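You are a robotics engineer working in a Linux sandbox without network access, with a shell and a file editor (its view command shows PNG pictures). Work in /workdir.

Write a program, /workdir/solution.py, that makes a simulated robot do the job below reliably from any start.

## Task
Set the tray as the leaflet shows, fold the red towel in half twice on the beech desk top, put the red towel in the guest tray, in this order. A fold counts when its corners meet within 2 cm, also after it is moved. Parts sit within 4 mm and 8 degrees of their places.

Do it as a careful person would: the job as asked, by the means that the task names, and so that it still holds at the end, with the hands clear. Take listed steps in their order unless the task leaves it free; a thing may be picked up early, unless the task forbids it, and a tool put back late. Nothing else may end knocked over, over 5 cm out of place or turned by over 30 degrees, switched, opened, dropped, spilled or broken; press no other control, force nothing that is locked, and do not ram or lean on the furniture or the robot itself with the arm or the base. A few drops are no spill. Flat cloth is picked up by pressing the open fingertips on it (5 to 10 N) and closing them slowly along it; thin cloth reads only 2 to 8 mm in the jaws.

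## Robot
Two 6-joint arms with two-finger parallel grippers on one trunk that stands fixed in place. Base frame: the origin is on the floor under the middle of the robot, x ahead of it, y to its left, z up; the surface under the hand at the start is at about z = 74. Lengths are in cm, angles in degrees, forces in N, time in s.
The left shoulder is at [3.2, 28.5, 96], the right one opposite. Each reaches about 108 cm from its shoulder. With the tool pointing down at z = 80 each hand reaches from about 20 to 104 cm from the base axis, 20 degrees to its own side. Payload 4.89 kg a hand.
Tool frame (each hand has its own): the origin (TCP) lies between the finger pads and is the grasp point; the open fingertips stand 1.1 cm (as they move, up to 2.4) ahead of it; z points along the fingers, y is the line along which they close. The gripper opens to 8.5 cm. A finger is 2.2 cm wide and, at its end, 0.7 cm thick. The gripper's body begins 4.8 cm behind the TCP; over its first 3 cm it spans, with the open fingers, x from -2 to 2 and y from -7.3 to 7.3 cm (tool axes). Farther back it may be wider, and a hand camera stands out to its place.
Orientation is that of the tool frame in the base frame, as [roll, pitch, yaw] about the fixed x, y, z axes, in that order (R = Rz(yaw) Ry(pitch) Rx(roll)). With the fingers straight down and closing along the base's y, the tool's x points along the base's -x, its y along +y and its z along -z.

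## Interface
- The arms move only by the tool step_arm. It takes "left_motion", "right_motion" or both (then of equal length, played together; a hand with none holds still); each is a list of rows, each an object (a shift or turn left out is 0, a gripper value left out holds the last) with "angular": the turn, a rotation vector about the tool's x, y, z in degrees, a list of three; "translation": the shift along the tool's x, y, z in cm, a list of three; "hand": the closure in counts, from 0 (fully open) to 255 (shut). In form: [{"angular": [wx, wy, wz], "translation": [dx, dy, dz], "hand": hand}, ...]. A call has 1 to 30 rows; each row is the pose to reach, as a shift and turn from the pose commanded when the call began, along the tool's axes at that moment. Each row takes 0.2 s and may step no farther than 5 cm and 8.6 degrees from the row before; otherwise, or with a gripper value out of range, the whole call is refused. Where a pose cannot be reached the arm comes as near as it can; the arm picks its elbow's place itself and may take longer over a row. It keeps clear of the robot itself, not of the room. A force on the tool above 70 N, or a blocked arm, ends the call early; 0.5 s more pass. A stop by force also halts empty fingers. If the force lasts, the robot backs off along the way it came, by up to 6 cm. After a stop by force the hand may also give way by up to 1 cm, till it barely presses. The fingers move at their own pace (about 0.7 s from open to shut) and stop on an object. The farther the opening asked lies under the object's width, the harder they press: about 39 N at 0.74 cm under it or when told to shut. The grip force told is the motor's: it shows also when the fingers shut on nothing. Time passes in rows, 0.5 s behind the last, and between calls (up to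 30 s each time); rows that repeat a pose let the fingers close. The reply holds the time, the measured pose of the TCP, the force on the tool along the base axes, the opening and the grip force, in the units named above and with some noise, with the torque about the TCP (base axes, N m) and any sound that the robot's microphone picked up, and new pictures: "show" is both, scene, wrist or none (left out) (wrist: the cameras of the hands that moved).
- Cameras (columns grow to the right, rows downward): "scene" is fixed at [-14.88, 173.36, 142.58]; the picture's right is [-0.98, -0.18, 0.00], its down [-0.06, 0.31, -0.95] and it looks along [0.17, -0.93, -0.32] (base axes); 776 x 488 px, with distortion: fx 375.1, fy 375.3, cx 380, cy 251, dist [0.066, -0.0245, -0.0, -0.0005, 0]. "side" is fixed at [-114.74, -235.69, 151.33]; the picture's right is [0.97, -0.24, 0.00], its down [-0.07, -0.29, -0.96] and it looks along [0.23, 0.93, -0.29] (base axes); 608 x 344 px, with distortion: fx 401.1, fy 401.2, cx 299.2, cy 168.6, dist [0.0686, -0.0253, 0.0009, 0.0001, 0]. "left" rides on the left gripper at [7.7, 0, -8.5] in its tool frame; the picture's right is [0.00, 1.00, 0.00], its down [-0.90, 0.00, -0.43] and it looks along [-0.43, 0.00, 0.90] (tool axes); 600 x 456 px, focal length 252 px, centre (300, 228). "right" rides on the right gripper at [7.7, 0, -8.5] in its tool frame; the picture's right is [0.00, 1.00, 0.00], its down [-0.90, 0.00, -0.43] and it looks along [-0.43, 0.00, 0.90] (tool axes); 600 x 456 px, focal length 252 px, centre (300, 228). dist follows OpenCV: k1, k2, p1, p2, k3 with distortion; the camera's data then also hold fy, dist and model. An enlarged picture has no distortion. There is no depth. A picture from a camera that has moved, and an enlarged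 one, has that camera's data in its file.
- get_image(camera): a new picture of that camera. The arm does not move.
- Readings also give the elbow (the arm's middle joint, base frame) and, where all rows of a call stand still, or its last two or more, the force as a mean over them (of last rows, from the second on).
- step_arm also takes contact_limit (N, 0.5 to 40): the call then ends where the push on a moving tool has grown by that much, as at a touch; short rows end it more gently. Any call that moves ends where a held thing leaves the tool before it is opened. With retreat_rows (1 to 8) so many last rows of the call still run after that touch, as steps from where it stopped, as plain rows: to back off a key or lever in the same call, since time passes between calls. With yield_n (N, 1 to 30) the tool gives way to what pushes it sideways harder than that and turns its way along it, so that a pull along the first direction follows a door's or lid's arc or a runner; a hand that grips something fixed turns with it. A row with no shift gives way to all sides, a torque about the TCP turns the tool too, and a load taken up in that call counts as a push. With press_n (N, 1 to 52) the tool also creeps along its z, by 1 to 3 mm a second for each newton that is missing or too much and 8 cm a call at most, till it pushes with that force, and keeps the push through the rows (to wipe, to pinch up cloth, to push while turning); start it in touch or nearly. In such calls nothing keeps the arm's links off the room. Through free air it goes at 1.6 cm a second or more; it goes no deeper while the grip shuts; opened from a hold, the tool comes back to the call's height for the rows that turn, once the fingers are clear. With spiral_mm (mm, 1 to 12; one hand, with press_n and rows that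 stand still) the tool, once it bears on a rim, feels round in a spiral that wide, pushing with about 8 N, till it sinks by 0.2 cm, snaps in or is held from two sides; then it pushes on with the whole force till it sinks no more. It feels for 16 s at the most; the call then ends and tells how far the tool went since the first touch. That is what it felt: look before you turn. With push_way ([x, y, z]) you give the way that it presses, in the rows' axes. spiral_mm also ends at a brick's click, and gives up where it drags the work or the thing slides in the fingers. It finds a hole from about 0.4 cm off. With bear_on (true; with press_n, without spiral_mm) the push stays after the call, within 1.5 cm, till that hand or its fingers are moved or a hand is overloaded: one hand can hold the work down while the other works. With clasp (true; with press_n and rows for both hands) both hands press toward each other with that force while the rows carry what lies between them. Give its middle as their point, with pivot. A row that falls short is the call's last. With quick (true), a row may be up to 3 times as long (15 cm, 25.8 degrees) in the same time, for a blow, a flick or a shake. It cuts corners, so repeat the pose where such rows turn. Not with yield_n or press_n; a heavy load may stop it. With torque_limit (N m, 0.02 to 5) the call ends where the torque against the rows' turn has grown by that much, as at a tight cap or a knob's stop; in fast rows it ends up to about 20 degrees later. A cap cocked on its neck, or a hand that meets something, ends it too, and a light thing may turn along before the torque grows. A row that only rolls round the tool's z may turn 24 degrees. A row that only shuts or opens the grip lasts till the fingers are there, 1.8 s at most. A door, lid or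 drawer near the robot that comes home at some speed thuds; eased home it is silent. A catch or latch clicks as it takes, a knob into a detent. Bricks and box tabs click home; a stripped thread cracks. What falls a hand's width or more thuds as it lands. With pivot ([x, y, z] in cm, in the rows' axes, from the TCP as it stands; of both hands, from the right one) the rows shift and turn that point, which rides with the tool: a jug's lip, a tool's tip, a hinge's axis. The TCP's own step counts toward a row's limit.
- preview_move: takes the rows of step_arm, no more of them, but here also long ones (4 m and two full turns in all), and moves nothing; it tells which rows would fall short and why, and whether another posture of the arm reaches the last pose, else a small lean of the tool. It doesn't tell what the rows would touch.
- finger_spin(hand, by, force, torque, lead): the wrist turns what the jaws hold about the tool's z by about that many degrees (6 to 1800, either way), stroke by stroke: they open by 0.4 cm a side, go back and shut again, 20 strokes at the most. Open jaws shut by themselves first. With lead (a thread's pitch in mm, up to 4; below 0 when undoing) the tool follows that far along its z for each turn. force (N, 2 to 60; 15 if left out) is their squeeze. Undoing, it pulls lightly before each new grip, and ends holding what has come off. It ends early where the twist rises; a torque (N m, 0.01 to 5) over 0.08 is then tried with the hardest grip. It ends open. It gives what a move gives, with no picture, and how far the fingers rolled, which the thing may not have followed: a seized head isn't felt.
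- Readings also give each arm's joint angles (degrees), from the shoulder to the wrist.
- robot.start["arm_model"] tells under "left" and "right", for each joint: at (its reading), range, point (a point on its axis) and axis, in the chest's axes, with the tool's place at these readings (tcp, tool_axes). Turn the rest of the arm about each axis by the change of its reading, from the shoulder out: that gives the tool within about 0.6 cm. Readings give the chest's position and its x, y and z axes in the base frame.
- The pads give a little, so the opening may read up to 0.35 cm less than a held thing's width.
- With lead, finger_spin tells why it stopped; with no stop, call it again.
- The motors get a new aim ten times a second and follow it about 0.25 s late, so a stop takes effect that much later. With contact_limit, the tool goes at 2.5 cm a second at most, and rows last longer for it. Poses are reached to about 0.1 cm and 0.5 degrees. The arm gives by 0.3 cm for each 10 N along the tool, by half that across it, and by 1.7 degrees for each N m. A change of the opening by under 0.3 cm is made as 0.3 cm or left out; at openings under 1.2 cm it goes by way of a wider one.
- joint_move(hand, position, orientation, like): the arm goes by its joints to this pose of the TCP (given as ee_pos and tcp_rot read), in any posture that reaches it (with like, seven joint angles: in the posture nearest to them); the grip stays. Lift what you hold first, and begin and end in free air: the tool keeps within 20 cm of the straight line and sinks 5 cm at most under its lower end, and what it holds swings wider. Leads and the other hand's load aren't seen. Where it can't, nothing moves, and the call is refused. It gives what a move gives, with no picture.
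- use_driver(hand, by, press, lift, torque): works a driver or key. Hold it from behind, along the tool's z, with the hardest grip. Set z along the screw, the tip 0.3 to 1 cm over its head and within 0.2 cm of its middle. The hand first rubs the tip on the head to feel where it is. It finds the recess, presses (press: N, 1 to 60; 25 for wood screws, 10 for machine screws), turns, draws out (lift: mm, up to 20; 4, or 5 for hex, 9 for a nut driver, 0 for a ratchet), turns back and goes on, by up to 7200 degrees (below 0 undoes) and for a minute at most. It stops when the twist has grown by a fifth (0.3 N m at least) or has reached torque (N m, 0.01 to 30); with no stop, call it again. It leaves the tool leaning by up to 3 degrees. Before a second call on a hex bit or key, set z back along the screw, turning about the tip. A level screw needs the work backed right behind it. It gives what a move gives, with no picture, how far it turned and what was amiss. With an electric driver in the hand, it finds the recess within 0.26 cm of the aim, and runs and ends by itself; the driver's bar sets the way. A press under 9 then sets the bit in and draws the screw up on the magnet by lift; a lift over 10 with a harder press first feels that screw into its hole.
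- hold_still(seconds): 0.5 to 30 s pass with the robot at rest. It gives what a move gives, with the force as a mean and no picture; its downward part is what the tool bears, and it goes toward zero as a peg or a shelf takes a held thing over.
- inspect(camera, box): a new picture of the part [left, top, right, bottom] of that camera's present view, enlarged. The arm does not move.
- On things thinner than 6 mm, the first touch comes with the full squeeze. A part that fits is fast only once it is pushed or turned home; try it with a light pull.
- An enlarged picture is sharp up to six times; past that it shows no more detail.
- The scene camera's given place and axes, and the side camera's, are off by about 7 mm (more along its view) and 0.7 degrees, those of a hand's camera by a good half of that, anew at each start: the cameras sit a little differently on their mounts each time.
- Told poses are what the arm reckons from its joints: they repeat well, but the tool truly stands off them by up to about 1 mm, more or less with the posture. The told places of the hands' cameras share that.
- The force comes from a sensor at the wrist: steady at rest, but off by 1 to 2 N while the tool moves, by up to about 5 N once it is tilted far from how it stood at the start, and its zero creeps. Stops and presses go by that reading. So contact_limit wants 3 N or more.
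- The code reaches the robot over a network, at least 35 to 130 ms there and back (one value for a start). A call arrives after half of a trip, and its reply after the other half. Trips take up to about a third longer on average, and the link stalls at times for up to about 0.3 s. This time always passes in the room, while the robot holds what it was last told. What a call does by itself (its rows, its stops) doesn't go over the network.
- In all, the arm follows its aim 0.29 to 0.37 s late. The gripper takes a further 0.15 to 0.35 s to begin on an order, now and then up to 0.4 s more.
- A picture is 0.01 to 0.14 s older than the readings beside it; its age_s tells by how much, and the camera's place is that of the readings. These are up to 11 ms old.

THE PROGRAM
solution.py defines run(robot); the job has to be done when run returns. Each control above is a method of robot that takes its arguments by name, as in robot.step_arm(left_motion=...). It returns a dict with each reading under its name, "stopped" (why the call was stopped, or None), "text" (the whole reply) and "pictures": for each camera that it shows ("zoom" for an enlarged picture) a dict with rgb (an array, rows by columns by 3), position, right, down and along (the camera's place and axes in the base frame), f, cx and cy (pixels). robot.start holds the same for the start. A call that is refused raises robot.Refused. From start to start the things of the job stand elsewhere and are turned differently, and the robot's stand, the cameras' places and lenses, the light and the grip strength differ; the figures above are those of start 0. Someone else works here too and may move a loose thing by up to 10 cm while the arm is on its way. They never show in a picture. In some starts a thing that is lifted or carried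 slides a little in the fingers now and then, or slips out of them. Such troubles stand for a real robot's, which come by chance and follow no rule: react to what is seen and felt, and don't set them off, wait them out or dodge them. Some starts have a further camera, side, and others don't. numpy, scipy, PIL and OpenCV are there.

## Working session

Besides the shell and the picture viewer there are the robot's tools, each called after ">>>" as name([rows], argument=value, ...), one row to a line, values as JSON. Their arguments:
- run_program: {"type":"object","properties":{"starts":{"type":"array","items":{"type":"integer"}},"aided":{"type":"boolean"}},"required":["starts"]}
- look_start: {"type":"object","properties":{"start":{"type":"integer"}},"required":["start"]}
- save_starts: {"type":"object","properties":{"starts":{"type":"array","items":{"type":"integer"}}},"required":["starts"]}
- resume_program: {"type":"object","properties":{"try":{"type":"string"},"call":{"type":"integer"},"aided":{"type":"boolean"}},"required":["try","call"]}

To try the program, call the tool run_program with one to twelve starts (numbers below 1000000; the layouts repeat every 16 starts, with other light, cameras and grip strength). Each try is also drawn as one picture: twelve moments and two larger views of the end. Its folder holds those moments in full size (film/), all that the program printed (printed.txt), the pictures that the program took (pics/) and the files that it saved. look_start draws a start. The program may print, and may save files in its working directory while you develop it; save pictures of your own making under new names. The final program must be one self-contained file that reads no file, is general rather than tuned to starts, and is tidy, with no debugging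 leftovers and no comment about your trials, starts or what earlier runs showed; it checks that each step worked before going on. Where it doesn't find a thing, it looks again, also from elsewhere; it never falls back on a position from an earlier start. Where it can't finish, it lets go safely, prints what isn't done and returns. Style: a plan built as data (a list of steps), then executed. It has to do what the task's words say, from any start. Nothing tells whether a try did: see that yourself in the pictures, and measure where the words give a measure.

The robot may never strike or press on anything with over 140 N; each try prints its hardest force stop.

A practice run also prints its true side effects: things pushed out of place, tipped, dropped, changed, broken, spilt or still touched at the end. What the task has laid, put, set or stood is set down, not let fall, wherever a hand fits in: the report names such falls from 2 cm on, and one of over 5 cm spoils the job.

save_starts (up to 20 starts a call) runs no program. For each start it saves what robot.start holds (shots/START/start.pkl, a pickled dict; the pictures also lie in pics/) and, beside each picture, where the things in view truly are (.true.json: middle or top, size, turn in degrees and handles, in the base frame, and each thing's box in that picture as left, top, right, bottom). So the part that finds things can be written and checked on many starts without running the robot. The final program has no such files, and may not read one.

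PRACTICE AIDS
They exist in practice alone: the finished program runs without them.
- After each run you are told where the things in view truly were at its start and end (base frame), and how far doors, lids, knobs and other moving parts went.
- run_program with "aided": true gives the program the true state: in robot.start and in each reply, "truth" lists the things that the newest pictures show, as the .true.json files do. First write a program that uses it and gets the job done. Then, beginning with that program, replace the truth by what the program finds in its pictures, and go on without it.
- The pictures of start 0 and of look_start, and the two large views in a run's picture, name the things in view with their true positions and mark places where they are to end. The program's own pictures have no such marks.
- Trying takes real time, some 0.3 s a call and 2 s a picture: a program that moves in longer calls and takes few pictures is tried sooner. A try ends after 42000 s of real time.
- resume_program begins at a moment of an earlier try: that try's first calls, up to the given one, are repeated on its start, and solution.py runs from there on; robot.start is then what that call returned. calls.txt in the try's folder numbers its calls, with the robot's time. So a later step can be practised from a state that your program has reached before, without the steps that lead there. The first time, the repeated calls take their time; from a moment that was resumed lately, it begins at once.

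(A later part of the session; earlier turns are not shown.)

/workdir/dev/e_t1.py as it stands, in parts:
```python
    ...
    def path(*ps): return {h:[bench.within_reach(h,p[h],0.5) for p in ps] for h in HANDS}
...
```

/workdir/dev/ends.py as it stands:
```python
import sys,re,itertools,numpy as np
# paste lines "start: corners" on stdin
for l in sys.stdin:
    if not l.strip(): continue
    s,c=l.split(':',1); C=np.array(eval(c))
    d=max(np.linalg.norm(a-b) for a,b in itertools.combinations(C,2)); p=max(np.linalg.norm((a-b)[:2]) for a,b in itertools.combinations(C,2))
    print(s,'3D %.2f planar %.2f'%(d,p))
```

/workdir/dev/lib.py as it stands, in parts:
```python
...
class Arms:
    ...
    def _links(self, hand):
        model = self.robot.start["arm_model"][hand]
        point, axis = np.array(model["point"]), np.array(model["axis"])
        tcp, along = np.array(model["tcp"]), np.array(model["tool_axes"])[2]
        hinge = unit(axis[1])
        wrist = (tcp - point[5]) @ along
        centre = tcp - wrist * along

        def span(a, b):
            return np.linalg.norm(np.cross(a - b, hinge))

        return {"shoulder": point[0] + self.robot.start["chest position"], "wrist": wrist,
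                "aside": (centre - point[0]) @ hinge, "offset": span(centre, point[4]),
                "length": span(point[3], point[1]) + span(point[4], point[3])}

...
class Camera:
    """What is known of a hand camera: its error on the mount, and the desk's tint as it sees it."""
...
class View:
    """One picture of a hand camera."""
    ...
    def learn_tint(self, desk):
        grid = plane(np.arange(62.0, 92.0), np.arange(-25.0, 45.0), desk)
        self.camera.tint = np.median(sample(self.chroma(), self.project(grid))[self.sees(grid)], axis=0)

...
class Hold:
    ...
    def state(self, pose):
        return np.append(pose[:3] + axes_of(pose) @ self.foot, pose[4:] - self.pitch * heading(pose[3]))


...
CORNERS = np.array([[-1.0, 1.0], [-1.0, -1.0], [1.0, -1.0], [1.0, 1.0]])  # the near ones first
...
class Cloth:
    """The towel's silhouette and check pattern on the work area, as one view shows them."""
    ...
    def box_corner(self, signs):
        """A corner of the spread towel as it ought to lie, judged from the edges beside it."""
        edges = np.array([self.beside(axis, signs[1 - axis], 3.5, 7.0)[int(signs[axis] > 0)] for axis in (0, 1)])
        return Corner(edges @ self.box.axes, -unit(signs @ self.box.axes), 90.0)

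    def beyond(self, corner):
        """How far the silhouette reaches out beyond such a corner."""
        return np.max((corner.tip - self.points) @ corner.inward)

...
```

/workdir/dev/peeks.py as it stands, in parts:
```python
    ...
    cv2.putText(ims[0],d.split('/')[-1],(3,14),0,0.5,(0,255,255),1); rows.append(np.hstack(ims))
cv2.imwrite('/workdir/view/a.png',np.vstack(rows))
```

```bash
cd /workdir; python dev/ends.py <<'E'
205:[[64.1, -29.1, 74.9], [64.1, -28.9, 74.6], [64.3, -29.4, 75.6], [64.0, -29.3, 75.0]]
206:[[64.3, -34.3, 75.9], [64.3, -34.3, 75.5], [64.0, -34.2, 74.9], [64.3, -34.0, 74.7]]
208:[[64.9, -34.8, 74.8], [64.4, -35.2, 74.6], [64.1, -34.7, 75.5], [64.0, -35.0, 75.3]]
209:[[65.0, -38.8, 74.6], [66.6, -41.3, 74.8], [64.7, -40.0, 74.8], [64.5, -39.9, 74.9]]
211:[[64.5, -34.2, 74.9], [64.7, -33.8, 74.6], [64.2, -34.7, 75.3], [64.6, -34.5, 75.2]]
213:[[65.0, -34.4, 74.8], [64.7, -34.8, 74.7], [63.8, -34.6, 75.6], [65.7, -36.2, 75.0]]
215:[[64.3, -28.9, 74.8], [64.1, -28.6, 74.6], [64.4, -29.8, 75.0], [64.7, -29.5, 74.9]]
E
ls runs/075_start215 runs/075_start215/film; grep -n -i -E "stop|force" runs/075_start215/calls.txt | head; sed -n 1,3p runs/075_start215/calls.txt; cat runs/075_start215/printed.txt | cut -c1-100
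```

```text
205 3D 1.14 planar 0.54
206 3D 1.24 planar 0.36
208 3D 1.07 planar 0.92
209 3D 2.97 planar 2.97
211 3D 1.24 planar 1.03
213 3D 2.56 planar 2.48
215 3D 1.30 planar 1.24
runs/075_start215:
calls.txt
film
film.png
pics
printed.txt
solution.py

runs/075_start215/film:
00_0s.png
01_43s.png
02_69s.png
03_108s.png
04_168s.png
05_216s.png
06_305s.png
07_378s.png
08_521s.png
09_731s.png
10_813s.png
11_905s.png
1 2.0 s step_arm
2 6.2 s step_arm
3 8.9 s step_arm
setback in 'lay it in the tray': the hands were stopped: stopped in row 8 (right hand): the force on
setback in 'lay it in the tray': the hands were stopped: it fell short
setback in 'smooth its corners': the hands were stopped: stopped in row 9 (right hand): the force on
setback in 'smooth its corners': the hands were stopped: stopped in row 9 (right hand): the force on
setback in 'lay it in the tray': the hands were stopped: stopped in row 8 (right hand): the force on
```

View /workdir/runs/075_start215/film.png

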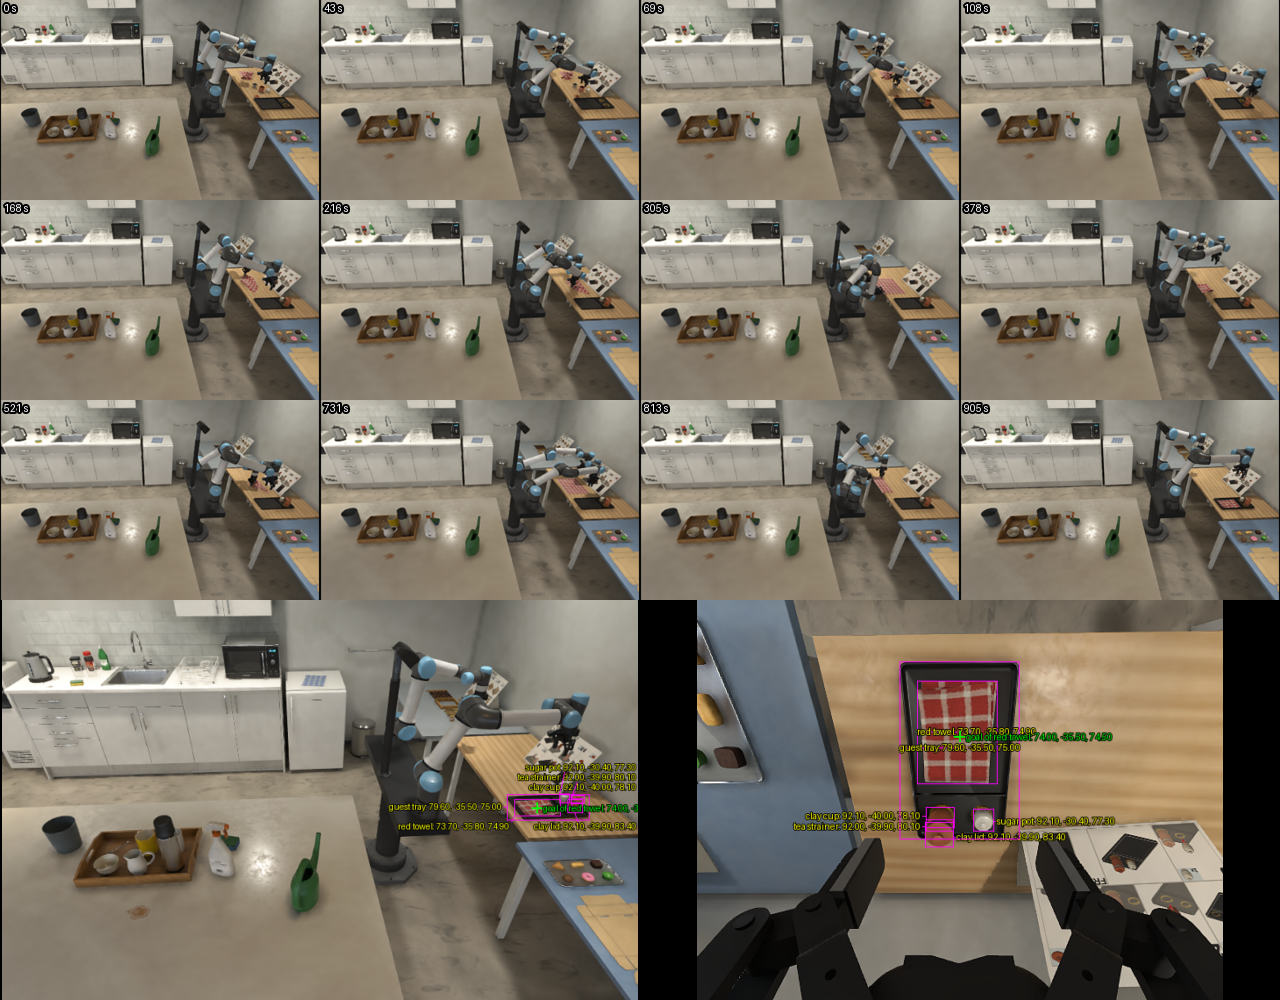

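```bash
cd /workdir && python - <<'E'
import pickle,glob,re,numpy as np
out=[]
for d in sorted(glob.glob('/workdir/runs/06[1345]_*')):
    st=pickle.load(open(d+'/state.pkl','rb')); f=st['front']; t=57.3 if f<60 else 62.3
    F=[]
    for l in open(d+'/log.txt'):
        for m in re.finditer(r'\| [lr][34] \[(\S+), \S+, (\S+)\] \[-?10[67]\.\d.*?\] F\[(\S+),.*?\] o5\.[45]',l):
            if float(m.group(2))<75.6: F.append(float(m.group(3)))
    out.append((round(f-t,2),d[-8:][5:],min(F) if F else None))
out.sort(); print([o for o in out if o[0]>0.1 or (o[2] or 0)<-4]); print(np.unique([o[0] for o in out],return_counts=True))
E
python - <<'E'
import re
L=open('/workdir/runs/075_start215/calls.txt').read().split('\n')
print(len(L)); print([l for l in L if re.match(r'(14[0-9]|15[0-9]) ',l)])
E
ls runs/075_start215/pics | grep png | tr '\n' ' ' | cut -c1-1500
```

```text
[(-0.05, '152', -5.7), (-0.05, '158', -4.1), (-0.05, '181', -4.5), (-0.05, '186', -5.5), (0.2, '174', -6.2), (0.2, '184', -5.1), (0.2, '187', -7.7), (0.2, '189', -6.1), (0.2, '189', -4.3), (0.2, '193', -5.4), (0.2, '195', -7.4), (0.2, '195', -3.4)]
(array([-0.05,  0.2 ]), array([40,  8]))
334
['140 367.2 s step_arm', '141 369.1 s step_arm', '142 371.0 s step_arm', '143 374.0 s step_arm', '144 377.9 s step_arm', '145 383.1 s step_arm', '146 384.6 s step_arm', '147 387.1 s step_arm', '148 388.4 s step_arm', '149 394.2 s step_arm', '150 395.1 s step_arm', '151 396.6 s step_arm', '152 399.6 s step_arm', '153 404.8 s step_arm', '154 406.3 s step_arm', '155 409.3 s step_arm', '156 410.6 s step_arm', '157 413.4 s step_arm', '158 414.3 s step_arm', '159 420.0 s step_arm']
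000_left.png 000_right.png 000_scene.png 000_side.png 001_left.png 001_right.png 008_right.png 009_right.png 011_right.png 013_left.png 015_left.png 018_right.png 021_right.png 025_right.png 026_right.png 030_right.png 032_right.png 034_right.png 038_right.png 040_right.png 045_right.png 046_right.png 049_right.png 053_right.png 054_right.png 058_right.png 060_right.png 062_right.png 066_right.png 067_right.png 071_right.png 072_right.png 076_right.png 077_left.png 077_right.png 079_left.png 087_right.png 088_right.png 100_left.png 100_right.png 101_left.png 101_right.png 114_left.png 114_right.png 115_left.png 115_right.png 135_left.png 135_right.png 136_left.png 137_left.png 137_right.png 142_left.png 142_right.png 154_left.png 154_right.png 159_left.png 159_right.png 168_left.png 179_left.png 179_right.png 188_left.png 188_right.png 200_left.png 200_right.png 201_left.png 201_right.png 202_left.png 202_right.png 204_left.png 212_left.png 212_right.png 213_left.png 220_right.png 221_right.png 233_left.png 233_right.png 234_left.png 241_right.png 242_right.png 254_left.png 254_right.png 255_left.png 255_right.png 268_left.png 268_right.png 269_left.png 269_right.png 282_left.png 282_right.png 283_left.png 283_right.png 296_left.png 296_right.png 297_left.png 297_right.png 298_left.png 298_right.png 318_left.png 318_right.png 319_left.png 320_left.png 320_right.png 325_left.png 325_right.png 337_left.png 337_right.png 339_left.png 339_right.png 343_left.png 343_right.png 351_
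```

```bash
cd /workdir && cat > dev/tops.py <<'E'
"""tops.py n RUN_start..: the last n pictures from above the towel, rectified"""
import cv2,glob,json,numpy as np,os,sys
n=int(sys.argv[1]); rows=[]
for d in sys.argv[2:]:
    ims=[]
    for f in sorted(glob.glob('/workdir/runs/%s/pics/*.png'%d)):
        if 'scene' in f or 'side' in f or 'zoom' in f: continue
        c=json.load(open(f[:-4]+'.json')); p=np.array(c['position'])
        if not 118<p[2]<122.5 or int(os.path.basename(f)[:3])<70: continue
        im=cv2.imread(f); A=np.array([c['right'],c['down'],c['along']])
        x0=50; y0=p[1]
        X,Y=np.meshgrid(x0+np.arange(260)*0.16,y0+25+np.arange(320)*-0.16,indexing='ij'); X=X[::-1]
        l=(np.stack([X,Y,X*0+74.2],-1)-p)@A.T; u=c['cx']+c['f']*l[...,0]/l[...,2]; v=c['cy']+c['f']*l[...,1]/l[...,2]
        o=cv2.remap(im,u.astype('f4'),v.astype('f4'),cv2.INTER_CUBIC)
        o=np.clip(o*(110/max(o.mean(),1)),0,255).astype('u1')
        red=(o[...,2].astype(int)>1.9*o[...,1]).mean()
        if red>0.03: cv2.putText(o,d[-3:]+' '+os.path.basename(f)[:-4],(3,14),0,0.45,(0,255,255),1); ims.append(o)
    ims=ims[-n:]
    while len(ims)%5: ims.insert(0,ims[0]*0)
    rows+=[np.hstack(ims[i:i+5]) for i in range(0,len(ims),5)]
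cv2.imwrite('/workdir/view/a.png',np.vstack(rows))
E
python dev/tops.py 10 075_start209 075_start213
```

```text
(no output)
```

View /workdir/view/a.png

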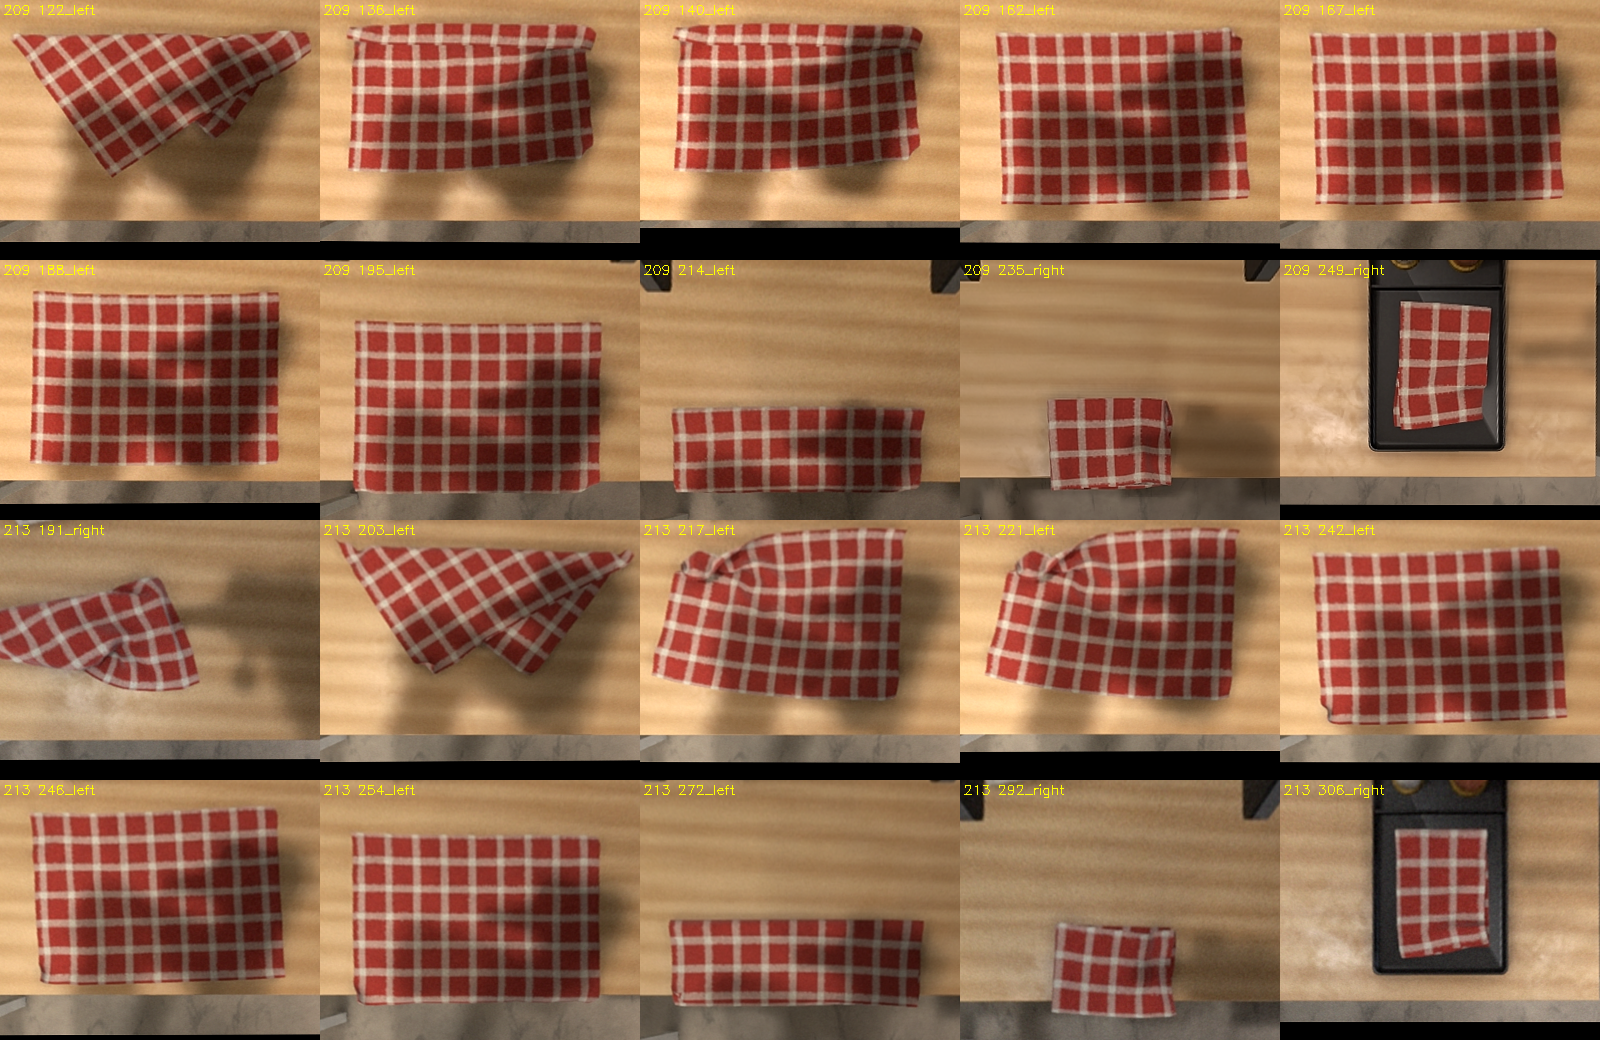

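```bash
cd /workdir && grep -n -A32 "^class View" src/c_vision.py | head -60; cat > dev/q13.py <<'E'
"""q13.py RUN..: chamfers of the near corners in the flat, the jutted and the halved view (last attempt of each try)"""
import sys,glob,json,os,re,ast,types,cv2,numpy as np
sys.path.insert(0,'/workdir/dev')
import lib; from lib import *
lib.note=lambda *a:None
def view(f,cam):
    c=json.load(open(f[:-4]+'.json')); c['rgb']=cv2.imread(f)[...,::-1]; return View(c,cam,8.5)
for R in sys.argv[1:]:
  for d in sorted(glob.glob('/workdir/runs/%s_*'%R)):
    s=int(d.split('start')[-1]); cam=Camera(); fs=sorted(glob.glob(d+'/pics/*_left.png'))
    view(fs[1],cam).learn_tint(74.0)
    b=types.SimpleNamespace(desk=74.0,front=62.3 if s%16 in (6,15) else 57.3,rings=lambda:np.array([92.,-60.]))
    tops=[f for f in fs[2:] if 119<json.load(open(f[:-4]+'.json'))['position'][2]<122][-3:]
    out=[]
    for f,h in zip(tops,(0.2,0.2,0.4)):
        try:
            c=Cloth(b,view(f,cam),h); out.append('%.2f: '%c.share+' '.join('%+.2f'%c.beyond(c.box_corner(k)) for k in CORNERS[:2]))
        except Exception as e: out.append('-')
    end=''
    if os.path.exists(d+'/log.txt'): end=re.findall(r' all (\S+)',open(d+'/log.txt').read())[-1]
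    print(d[-12:],' | '.join(out),end)
E
python dev/q13.py 060 061 062 063 064 065 075 > dev/q13.txt; python - <<'E'
import re,numpy as np
A=[]
for l in open('/workdir/dev/q13.txt'):
    v=[float(x) for x in re.findall(r'[+-]\d\.\d\d',l)]; e=l.split()[-1]
    if len(v)==6:
        A.append(v)
        if min(v[:2])<-0.45 or min(v[2:4])<-0.55 or min(v[4:])<-0.6 or (e[0].isdigit() and float(e)>2): print(l.strip())
A=np.array(A); print(len(A),np.median(A,0),A.std(0).round(2))
E
```

```text
36:class View:
37-    """One picture of a hand camera."""
38-
39-    def __init__(self, picture, camera, opening):
40-        self.camera, self.opening = camera, opening
41-        self.told_eye = np.array(picture["position"], float)
42-        told = np.array([picture["right"], picture["down"], picture["along"]], float).T
43-        self.told_axes = Rotation.from_matrix(told).as_matrix()
44-        self.focal = float(picture["f"])
45-        self.centre = np.array([picture["cx"], picture["cy"]], float) - 0.5
46-        self.tone = np.log(cv2.GaussianBlur(picture["rgb"].astype(np.float32), (0, 0), 0.8) + 6.0)
47-        self.size = np.array(self.tone.shape[1::-1])
48-
49-    @property
50-    def eye(self):
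51-        return self.told_eye + self.told_axes @ self.camera.mount[:3]
52-
53-    @property
54-    def axes(self):
55-        return self.told_axes @ Rotation.from_rotvec(self.camera.mount[3:], degrees=True).as_matrix()
56-
57-    def project(self, points):
58-        local = (points - self.eye) @ self.axes
59-        return self.centre + self.focal * local[..., :2] / np.maximum(local[..., 2:], 0.1)
60-
61-    def sees(self, points):
62-        """Whether these points lie in the picture and clear of the hand's own fingers."""
63-        pixels, slit = self.project(points), self.opening / 2
64-        aside, down = np.moveaxis((pixels - self.centre) / self.focal, -1, 0)
65-        depth = np.minimum((points - self.eye) @ self.axes[:, 2], 15.0)
66-        between = (np.abs(aside) * depth < slit - 0.15) & (down < 0.62)
67-        beside = (np.abs(aside) > 0.15 * slit + 0.1) & (down < 0.3)
68-        inside = np.all((pixels > 1) & (pixels < self.size - 2), axis=-1) & (depth > 1.0)
060_start138 0.99: -0.22 -0.57 | 0.98: -0.71 -0.54 | 0.49: -0.09 -0.36 0.94
060_start139 0.98: -0.28 -0.19 | 0.98: -0.20 -0.34 | 0.46: -0.27 -0.20 39.70
060_start140 1.00: -0.70 +0.04 | 0.97: -0.53 +0.49 | 0.49: -0.33 -0.02 2.20
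060_start141 0.97: -0.54 -0.19 | 0.95: -0.88 -0.18 | 0.50: -0.35 +0.71 38.59
060_start143 1.01: -1.07 -0.17 | 0.99: -0.37 +0.09 | 0.51: -0.01 -0.17 3.54
060_start146 0.99: -0.36 +0.03 | 0.97: -1.06 -0.35 | 0.50: -0.18 -0.36 1.30
060_start147 1.00: -0.71 -0.36 | 0.98: -0.71 +0.18 | 0.50: -0.18 -0.18 1.31
061_start150 0.97: -0.54 -0.16 | 0.96: +0.01 -0.26 | 0.48: -0.26 -0.18 0.76
061_start151 1.03: -0.71 -0.20 | 1.01: -0.88 -0.00 | 0.51: -0.19 -0.02 1.24
061_start154 0.99: -0.35 -0.09 | 0.98: -0.18 +0.00 | 0.50: -0.53 -0.44 2.15
061_start155 0.98: -0.52 +0.01 | 0.96: -0.53 +0.00 | 0.49: -0.54 -0.17 1.40
061_start157 0.99: -0.35 +0.01 | 0.97: -0.88 -0.37 | 0.49: -0.52 -0.36 1.56
061_start158 0.99: -0.52 -0.36 | 0.96: -0.62 -0.35 | 0.50: -0.17 +0.00 1.51
062_start163 1.03: -0.37 -0.14 | 1.01: -1.06 -0.53 | 0.51: -0.53 +0.00
062_start166 0.99: -0.35 -0.26 | 0.98: -0.71 -0.34 | 0.49: -0.34 -0.01
062_start167 1.00: -0.53 -0.11 | 0.97: -0.70 +0.17 | 0.49: -0.53 +0.00
062_start168 1.02: -0.66 -0.02 | 1.01: +0.00 -0.53 | 0.51: -0.00 -0.18
062_start170 1.01: -0.28 -0.35 | 0.98: -0.71 -0.44 | 0.50: -0.35 -0.35
063_start182 1.04: -0.00 -0.53 | 1.03: -0.35 -0.35 | 0.51: -0.18 -0.35 1.02
064_start189 1.02: -0.35 -0.35 | 1.00: -0.36 +0.18 | 0.52: -0.71 -0.35 2.58
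064_start195 0.97: +0.01 -0.54 | 0.96: +0.51 -0.17 | 0.50: -0.17 -0.09 3.21
064_start197 0.99: -0.64 -0.16 | 0.95: -0.18 -0.09 | 0.50: -0.34 -0.19 1.41
064_start198 1.01: -0.01 -0.50 | 0.99: -0.44 -0.53 | 0.49: -0.35 -0.53 1.42
065_start193 0.97: -0.30 -0.02 | 0.95: -0.71 -0.18 | 0.48: +0.00 +0.17 1.12
065_start195 0.98: -0.29 -0.33 | 0.95: -0.18 -0.35 | 0.50: -0.03 -0.71 1.39
065_start196 1.02: -0.34 -0.06 | 1.00: -0.35 -0.18 | 0.50: -0.26 -0.01 2.13
065_start200 0.97: -0.53 -0.35 | 0.96: -0.71 -0.00 | 0.48: -0.52 -0.00 0.90
065_start204 1.01: +0.04 -0.06 | 0.97: +0.00 -0.35 | 0.51: -0.39 -0.85 3.92
075_start205 0.97: -0.53 -0.00 | 0.96: -0.89 -0.18 | 0.48: -0.32 -0.34
075_start206 0.98: -0.04 +0.02 | 0.95: -0.17 +0.01 | 0.50: -0.87 -0.18
075_start208 0.98: -0.36 -0.34 | 0.97: -0.89 -0.35 | 0.49: -0.18 -0.35
075_start209 1.00: +0.00 -0.18 | 0.98: -0.35 -0.89 | 0.50: -0.35 -0.71
075_start211 1.01: -0.22 +0.12 | 0.98: -0.71 +0.00 | 0.51: -0.18 +0.01
075_start213 1.00: -0.56 -0.12 | 0.98: -0.88 -0.44 | 0.50: -0.54 +0.01
075_start214 0.99: -0.19 -0.34 | 0.97: -0.71 -0.52 | 0.49: -0.25 -0.00
075_start216 1.02: -0.54 -0.15 | 1.01: -0.53 -0.18 | 0.50: -0.44 -0.35
83 [-0.31 -0.16 -0.35 -0.18 -0.21 -0.18] [0.22 0.16 0.37 0.27 0.21 0.23]/workdir/dev/lib.py:1067: RuntimeWarning: Mean of empty slice.
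  angle, _ = self.weave(self.points.mean(axis=0), 25.0)
numpy/_core/_methods.py:136: RuntimeWarning: invalid value encountered in divide
  ret = um.true_divide(
```

```bash
cd /workdir && ls && wc -l src/*
```

```text
build.py
dev
mont.py
pics
runs
shots
solution.py
src
start0
truths.py
view
   28 src/a_head.py
  195 src/b_motion.py
  312 src/c_vision.py
  135 src/d_bench.py
  301 src/e_tray.py
  163 src/f_cloth.py
  630 src/g_towel.py
   76 src/h_plan.py
 1840 total
```

```bash
cd /workdir && cat src/a_head.py src/b_motion.py
```

```text
"""Set the guest tea tray, fold the red towel twice and lay it in the tray.

Lengths are in cm and angles in degrees, in the robot's base frame.  A hand's pose is the
6-vector (x, y, z, yaw, lean x, lean y): at yaw 0 the hand camera looks along +x and the jaws
close along y; the lean is the way the fingers point off the vertical, its length the angle.
"""
import itertools
from contextlib import suppress
from dataclasses import dataclass, replace
from functools import cached_property, partial
from typing import Callable, Optional

import cv2
import numpy as np
from scipy import ndimage, optimize
from scipy.spatial.transform import Rotation

HANDS = ("left", "right")
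SIDE = {"left": 1.0, "right": -1.0}
UP = np.array([0.0, 0.0, 1.0])
TOOL_DOWN = np.diag([-1.0, 1.0, -1.0])
DESK_GUESS = 74.0
OPEN = 8.5
FINGER_WIDTH = 2.2


class Trouble(Exception):
    """A step did not work out."""


# ---------------------------------------------------------------- geometry

def unit(vector):
    return np.asarray(vector, float) / max(np.linalg.norm(vector), 1e-9)


def heading(angle):
    return np.array([np.cos(np.radians(angle)), np.sin(np.radians(angle))])


def bearing(vector):
    return float(np.degrees(np.arctan2(vector[1], vector[0])))


def wrap(angle, period=360.0):
    return (angle + period / 2) % period - period / 2


def across(vector):
    return np.array([-vector[1], vector[0]])


def gap(a, b):
    return float(np.linalg.norm(np.asarray(a)[:2] - np.asarray(b)[:2]))


def turned(xy, about, angle):
    offset = xy - about
    return about + offset[0] * heading(angle) + offset[1] * heading(angle + 90.0)


def pose_at(xy, z, yaw=0.0, lean=(0.0, 0.0)):
    return np.array([xy[0], xy[1], z, yaw, lean[0], lean[1]], float)


def shifted(pose, xy=(0.0, 0.0), z=0.0):
    return pose + np.array([xy[0], xy[1], z, 0.0, 0.0, 0.0])


def swing(lean):
    return Rotation.from_rotvec([lean[1], -lean[0], 0.0], degrees=True).as_matrix()


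def axes_of(pose):
    return swing(pose[4:]) @ Rotation.from_euler("z", pose[3], degrees=True).as_matrix() @ TOOL_DOWN


def pose_of(point, axes, near_yaw):
    lean = unit(axes[:2, 2]) * np.degrees(np.arccos(np.clip(-axes[2, 2], -1.0, 1.0)))
    yaw = bearing((swing(lean).T @ axes @ TOOL_DOWN)[:, 0])
    return pose_at(point, point[2], near_yaw + wrap(yaw - near_yaw), lean)


def tip_length(opening):
    """How far the fingertips stand ahead of the TCP at this opening."""
    return float(np.interp(opening, [0.0, 2.0, 4.5, 5.8, 7.0, 8.5], [2.45, 2.42, 2.2, 1.98, 1.68, 1.1]))


def tip_pose(xy, z, opening, yaw=0.0, lean=(0.0, 0.0)):
    """The pose that puts the point between the fingertips at this place."""
    pose = pose_at(xy, z, yaw, lean)
    pose[:3] -= tip_length(opening) * axes_of(pose)[:, 2]
    return pose


# ---------------------------------------------------------------- the arms

class Arms:
    """Moves the hands along paths of poses and keeps the newest readings."""

    STILL = {"translation": [0.0, 0.0, 0.0], "angular": [0.0, 0.0, 0.0]}
    GIVE = 0.055  # how far the told pose lies under the measured one for each newton of push

    def __init__(self, robot):
        self.robot = robot
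        self.reply = robot.start
        self.halt = None
        self.aim = dict.fromkeys(HANDS, np.zeros(6))
        self.aim = {hand: self.measured(hand) for hand in HANDS}
        self.links = {hand: self._links(hand) for hand in HANDS}

    def _links(self, hand):
        model = self.robot.start["arm_model"][hand]
        point, axis = np.array(model["point"]), np.array(model["axis"])
        tcp, along = np.array(model["tcp"]), np.array(model["tool_axes"])[2]
        hinge = unit(axis[1])
        wrist = (tcp - point[5]) @ along
        centre = tcp - wrist * along

        def span(a, b):
            return np.linalg.norm(np.cross(a - b, hinge))

        return {"shoulder": point[0] + self.robot.start["chest position"], "wrist": wrist,
                "aside": (centre - point[0]) @ hinge, "offset": span(centre, point[4]),
                "length": span(point[3], point[1]) + span(point[4], point[3])}

    def spare_reach(self, hand, pose):
        """How much longer the arm could stretch at this pose."""
        link, along = self.links[hand], axes_of(pose)[:, 2]
        centre = pose[:3] - link["wrist"] * along - link["shoulder"]
        turn = bearing(centre) - np.degrees(np.arcsin(link["aside"] / np.linalg.norm(centre[:2])))
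        hinge = np.append(across(heading(turn)), 0.0)
        elbow_end = centre - link["offset"] * unit(np.cross(along, hinge))
        return link["length"] - np.linalg.norm(np.cross(elbow_end, hinge))

    def reaching(self, hand, xy, z, yaw, opening=0.0, lean=(0.0, 0.0)):
        """The pose with the fingertips' lowest edge at this place, leaning outward no more than the reach asks for.

        Where it can, it leans so that both fingertips stay level.
        """
        outward = unit(np.asarray(xy)[:2] - self.links[hand]["shoulder"][:2])
        if opening and abs(outward @ heading(yaw)) > 0.6:
            outward = heading(yaw) * np.sign(outward @ heading(yaw))
        for angle in np.arange(0.0, 50.0, 2.0):
            pose = tip_pose(xy, z, opening, yaw, np.asarray(lean) + angle * outward)
            if self.spare_reach(hand, pose) > 2.0:
                break
        return shifted(pose, z=FINGER_WIDTH / 2 * abs(axes_of(pose)[2, 0]))

    def measured(self, hand):
        axes = Rotation.from_euler("xyz", self.reply[hand + "_tcp_rot"], degrees=True).as_matrix()
        return pose_of(self.reply[hand + "_ee_pos"], axes, self.aim[hand][3])

    def pose(self, hand):
        """The pose that the hand was last told to hold."""
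        return self.aim[hand].copy()

    def force(self, hand):
        return np.array(self.reply[hand + "_force"], float)

    def opening(self, hand):
        return float(self.reply[hand + "_opening"])

    def holds_part(self, hand):
        """Whether the jaws press on something thicker than cloth."""
        return self.reply[hand + "_grasp_force"] > 6.0 and self.opening(hand) > 1.6

    def _step(self, rows, **options):
        self.reply = self.robot.step_arm(**{hand + "_motion": r for hand, r in rows.items()}, **options)
        errors = {hand: self.measured(hand) - self.aim[hand] for hand in rows}
        short = "press_n" not in options and any(np.linalg.norm(error[:3]) > 1.0 for error in errors.values())
        self.halt = self.reply["stopped"] or ("it fell short" if short else None)
        for hand, error in errors.items():
            self.aim[hand] = self.aim[hand] + (1.0 if self.halt or "press_n" in options else 0.25) * error
            if "press_n" in options:
                self.aim[hand][2] -= self.GIVE * max(self.force(hand)[2], 0.0)
        return bool(self.halt)

    @staticmethod
    def _counts(opening):
        return int(np.clip(round(255 * (1 - opening / OPEN)), 0, 255))

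    def move(self, paths, step=4.5, opening=None, **options):
        """Play equally long lists of poses together.  Returns True if the move was stopped."""
        paths = {hand: np.vstack([self.pose(hand), path]) for hand, path in paths.items()}
        legs = np.array([np.diff(path, axis=0) for path in paths.values()])
        shift = np.linalg.norm(legs[..., :3], axis=2) / step
        turn = np.hypot(legs[..., 3], np.linalg.norm(legs[..., 4:], axis=2)) / 7.5
        clock = np.append(0.0, np.cumsum(np.maximum(shift, turn).max(axis=0) + 1e-6))
        ticks = np.linspace(0.0, clock[-1], int(np.ceil(clock[-1])) + 1)[1:]
        if "contact_limit" not in options:
            ticks = np.append(ticks[:-1], clock[-1] - np.array([0.25 * ticks[0], 0.0]))
        for part in np.array_split(ticks, int(np.ceil(len(ticks) / 30))):
            rows = {}
            for hand, path in paths.items():
                poses = np.array([np.interp(part, clock, column) for column in path.T]).T
                rows[hand] = [self._row(self.aim[hand], pose, opening) for pose in poses]
                self.aim[hand] = poses[-1]
            if self._step(rows, **options):
                return True
        return False

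    def _row(self, start, pose, opening):
        axes = axes_of(start)
        turn = Rotation.from_matrix(axes.T @ axes_of(pose)).as_rotvec(degrees=True)
        row = {"translation": (axes.T @ (pose - start)[:3]).tolist(), "angular": turn.tolist()}
        return row if opening is None else dict(row, hand=self._counts(opening))

    def grip(self, hands, *openings, **options):
        """Take the jaws through these openings with the hands at rest."""
        rows = [dict(self.STILL, hand=self._counts(opening)) for opening in openings]
        return self._step({hand: rows for hand in hands}, **options)

    def grip_moving(self, ends, start, end, **options):
        """Change the opening slowly while the hands go to these poses."""
        rows, shares = {}, np.linspace(0.0, 1.0, int(abs(start - end) / 0.45) + 2)[1:]
        for hand, last in ends.items():
            first, self.aim[hand] = self.aim[hand], last
            rows[hand] = [self._row(first, first + share * (last - first), start + share * (end - start)) for share in shares]
        return self._step(rows, **options)

    def rest(self, hands, rows=2, **options):
        return self._step({hand: [self.STILL] * rows for hand in hands}, **options)
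```

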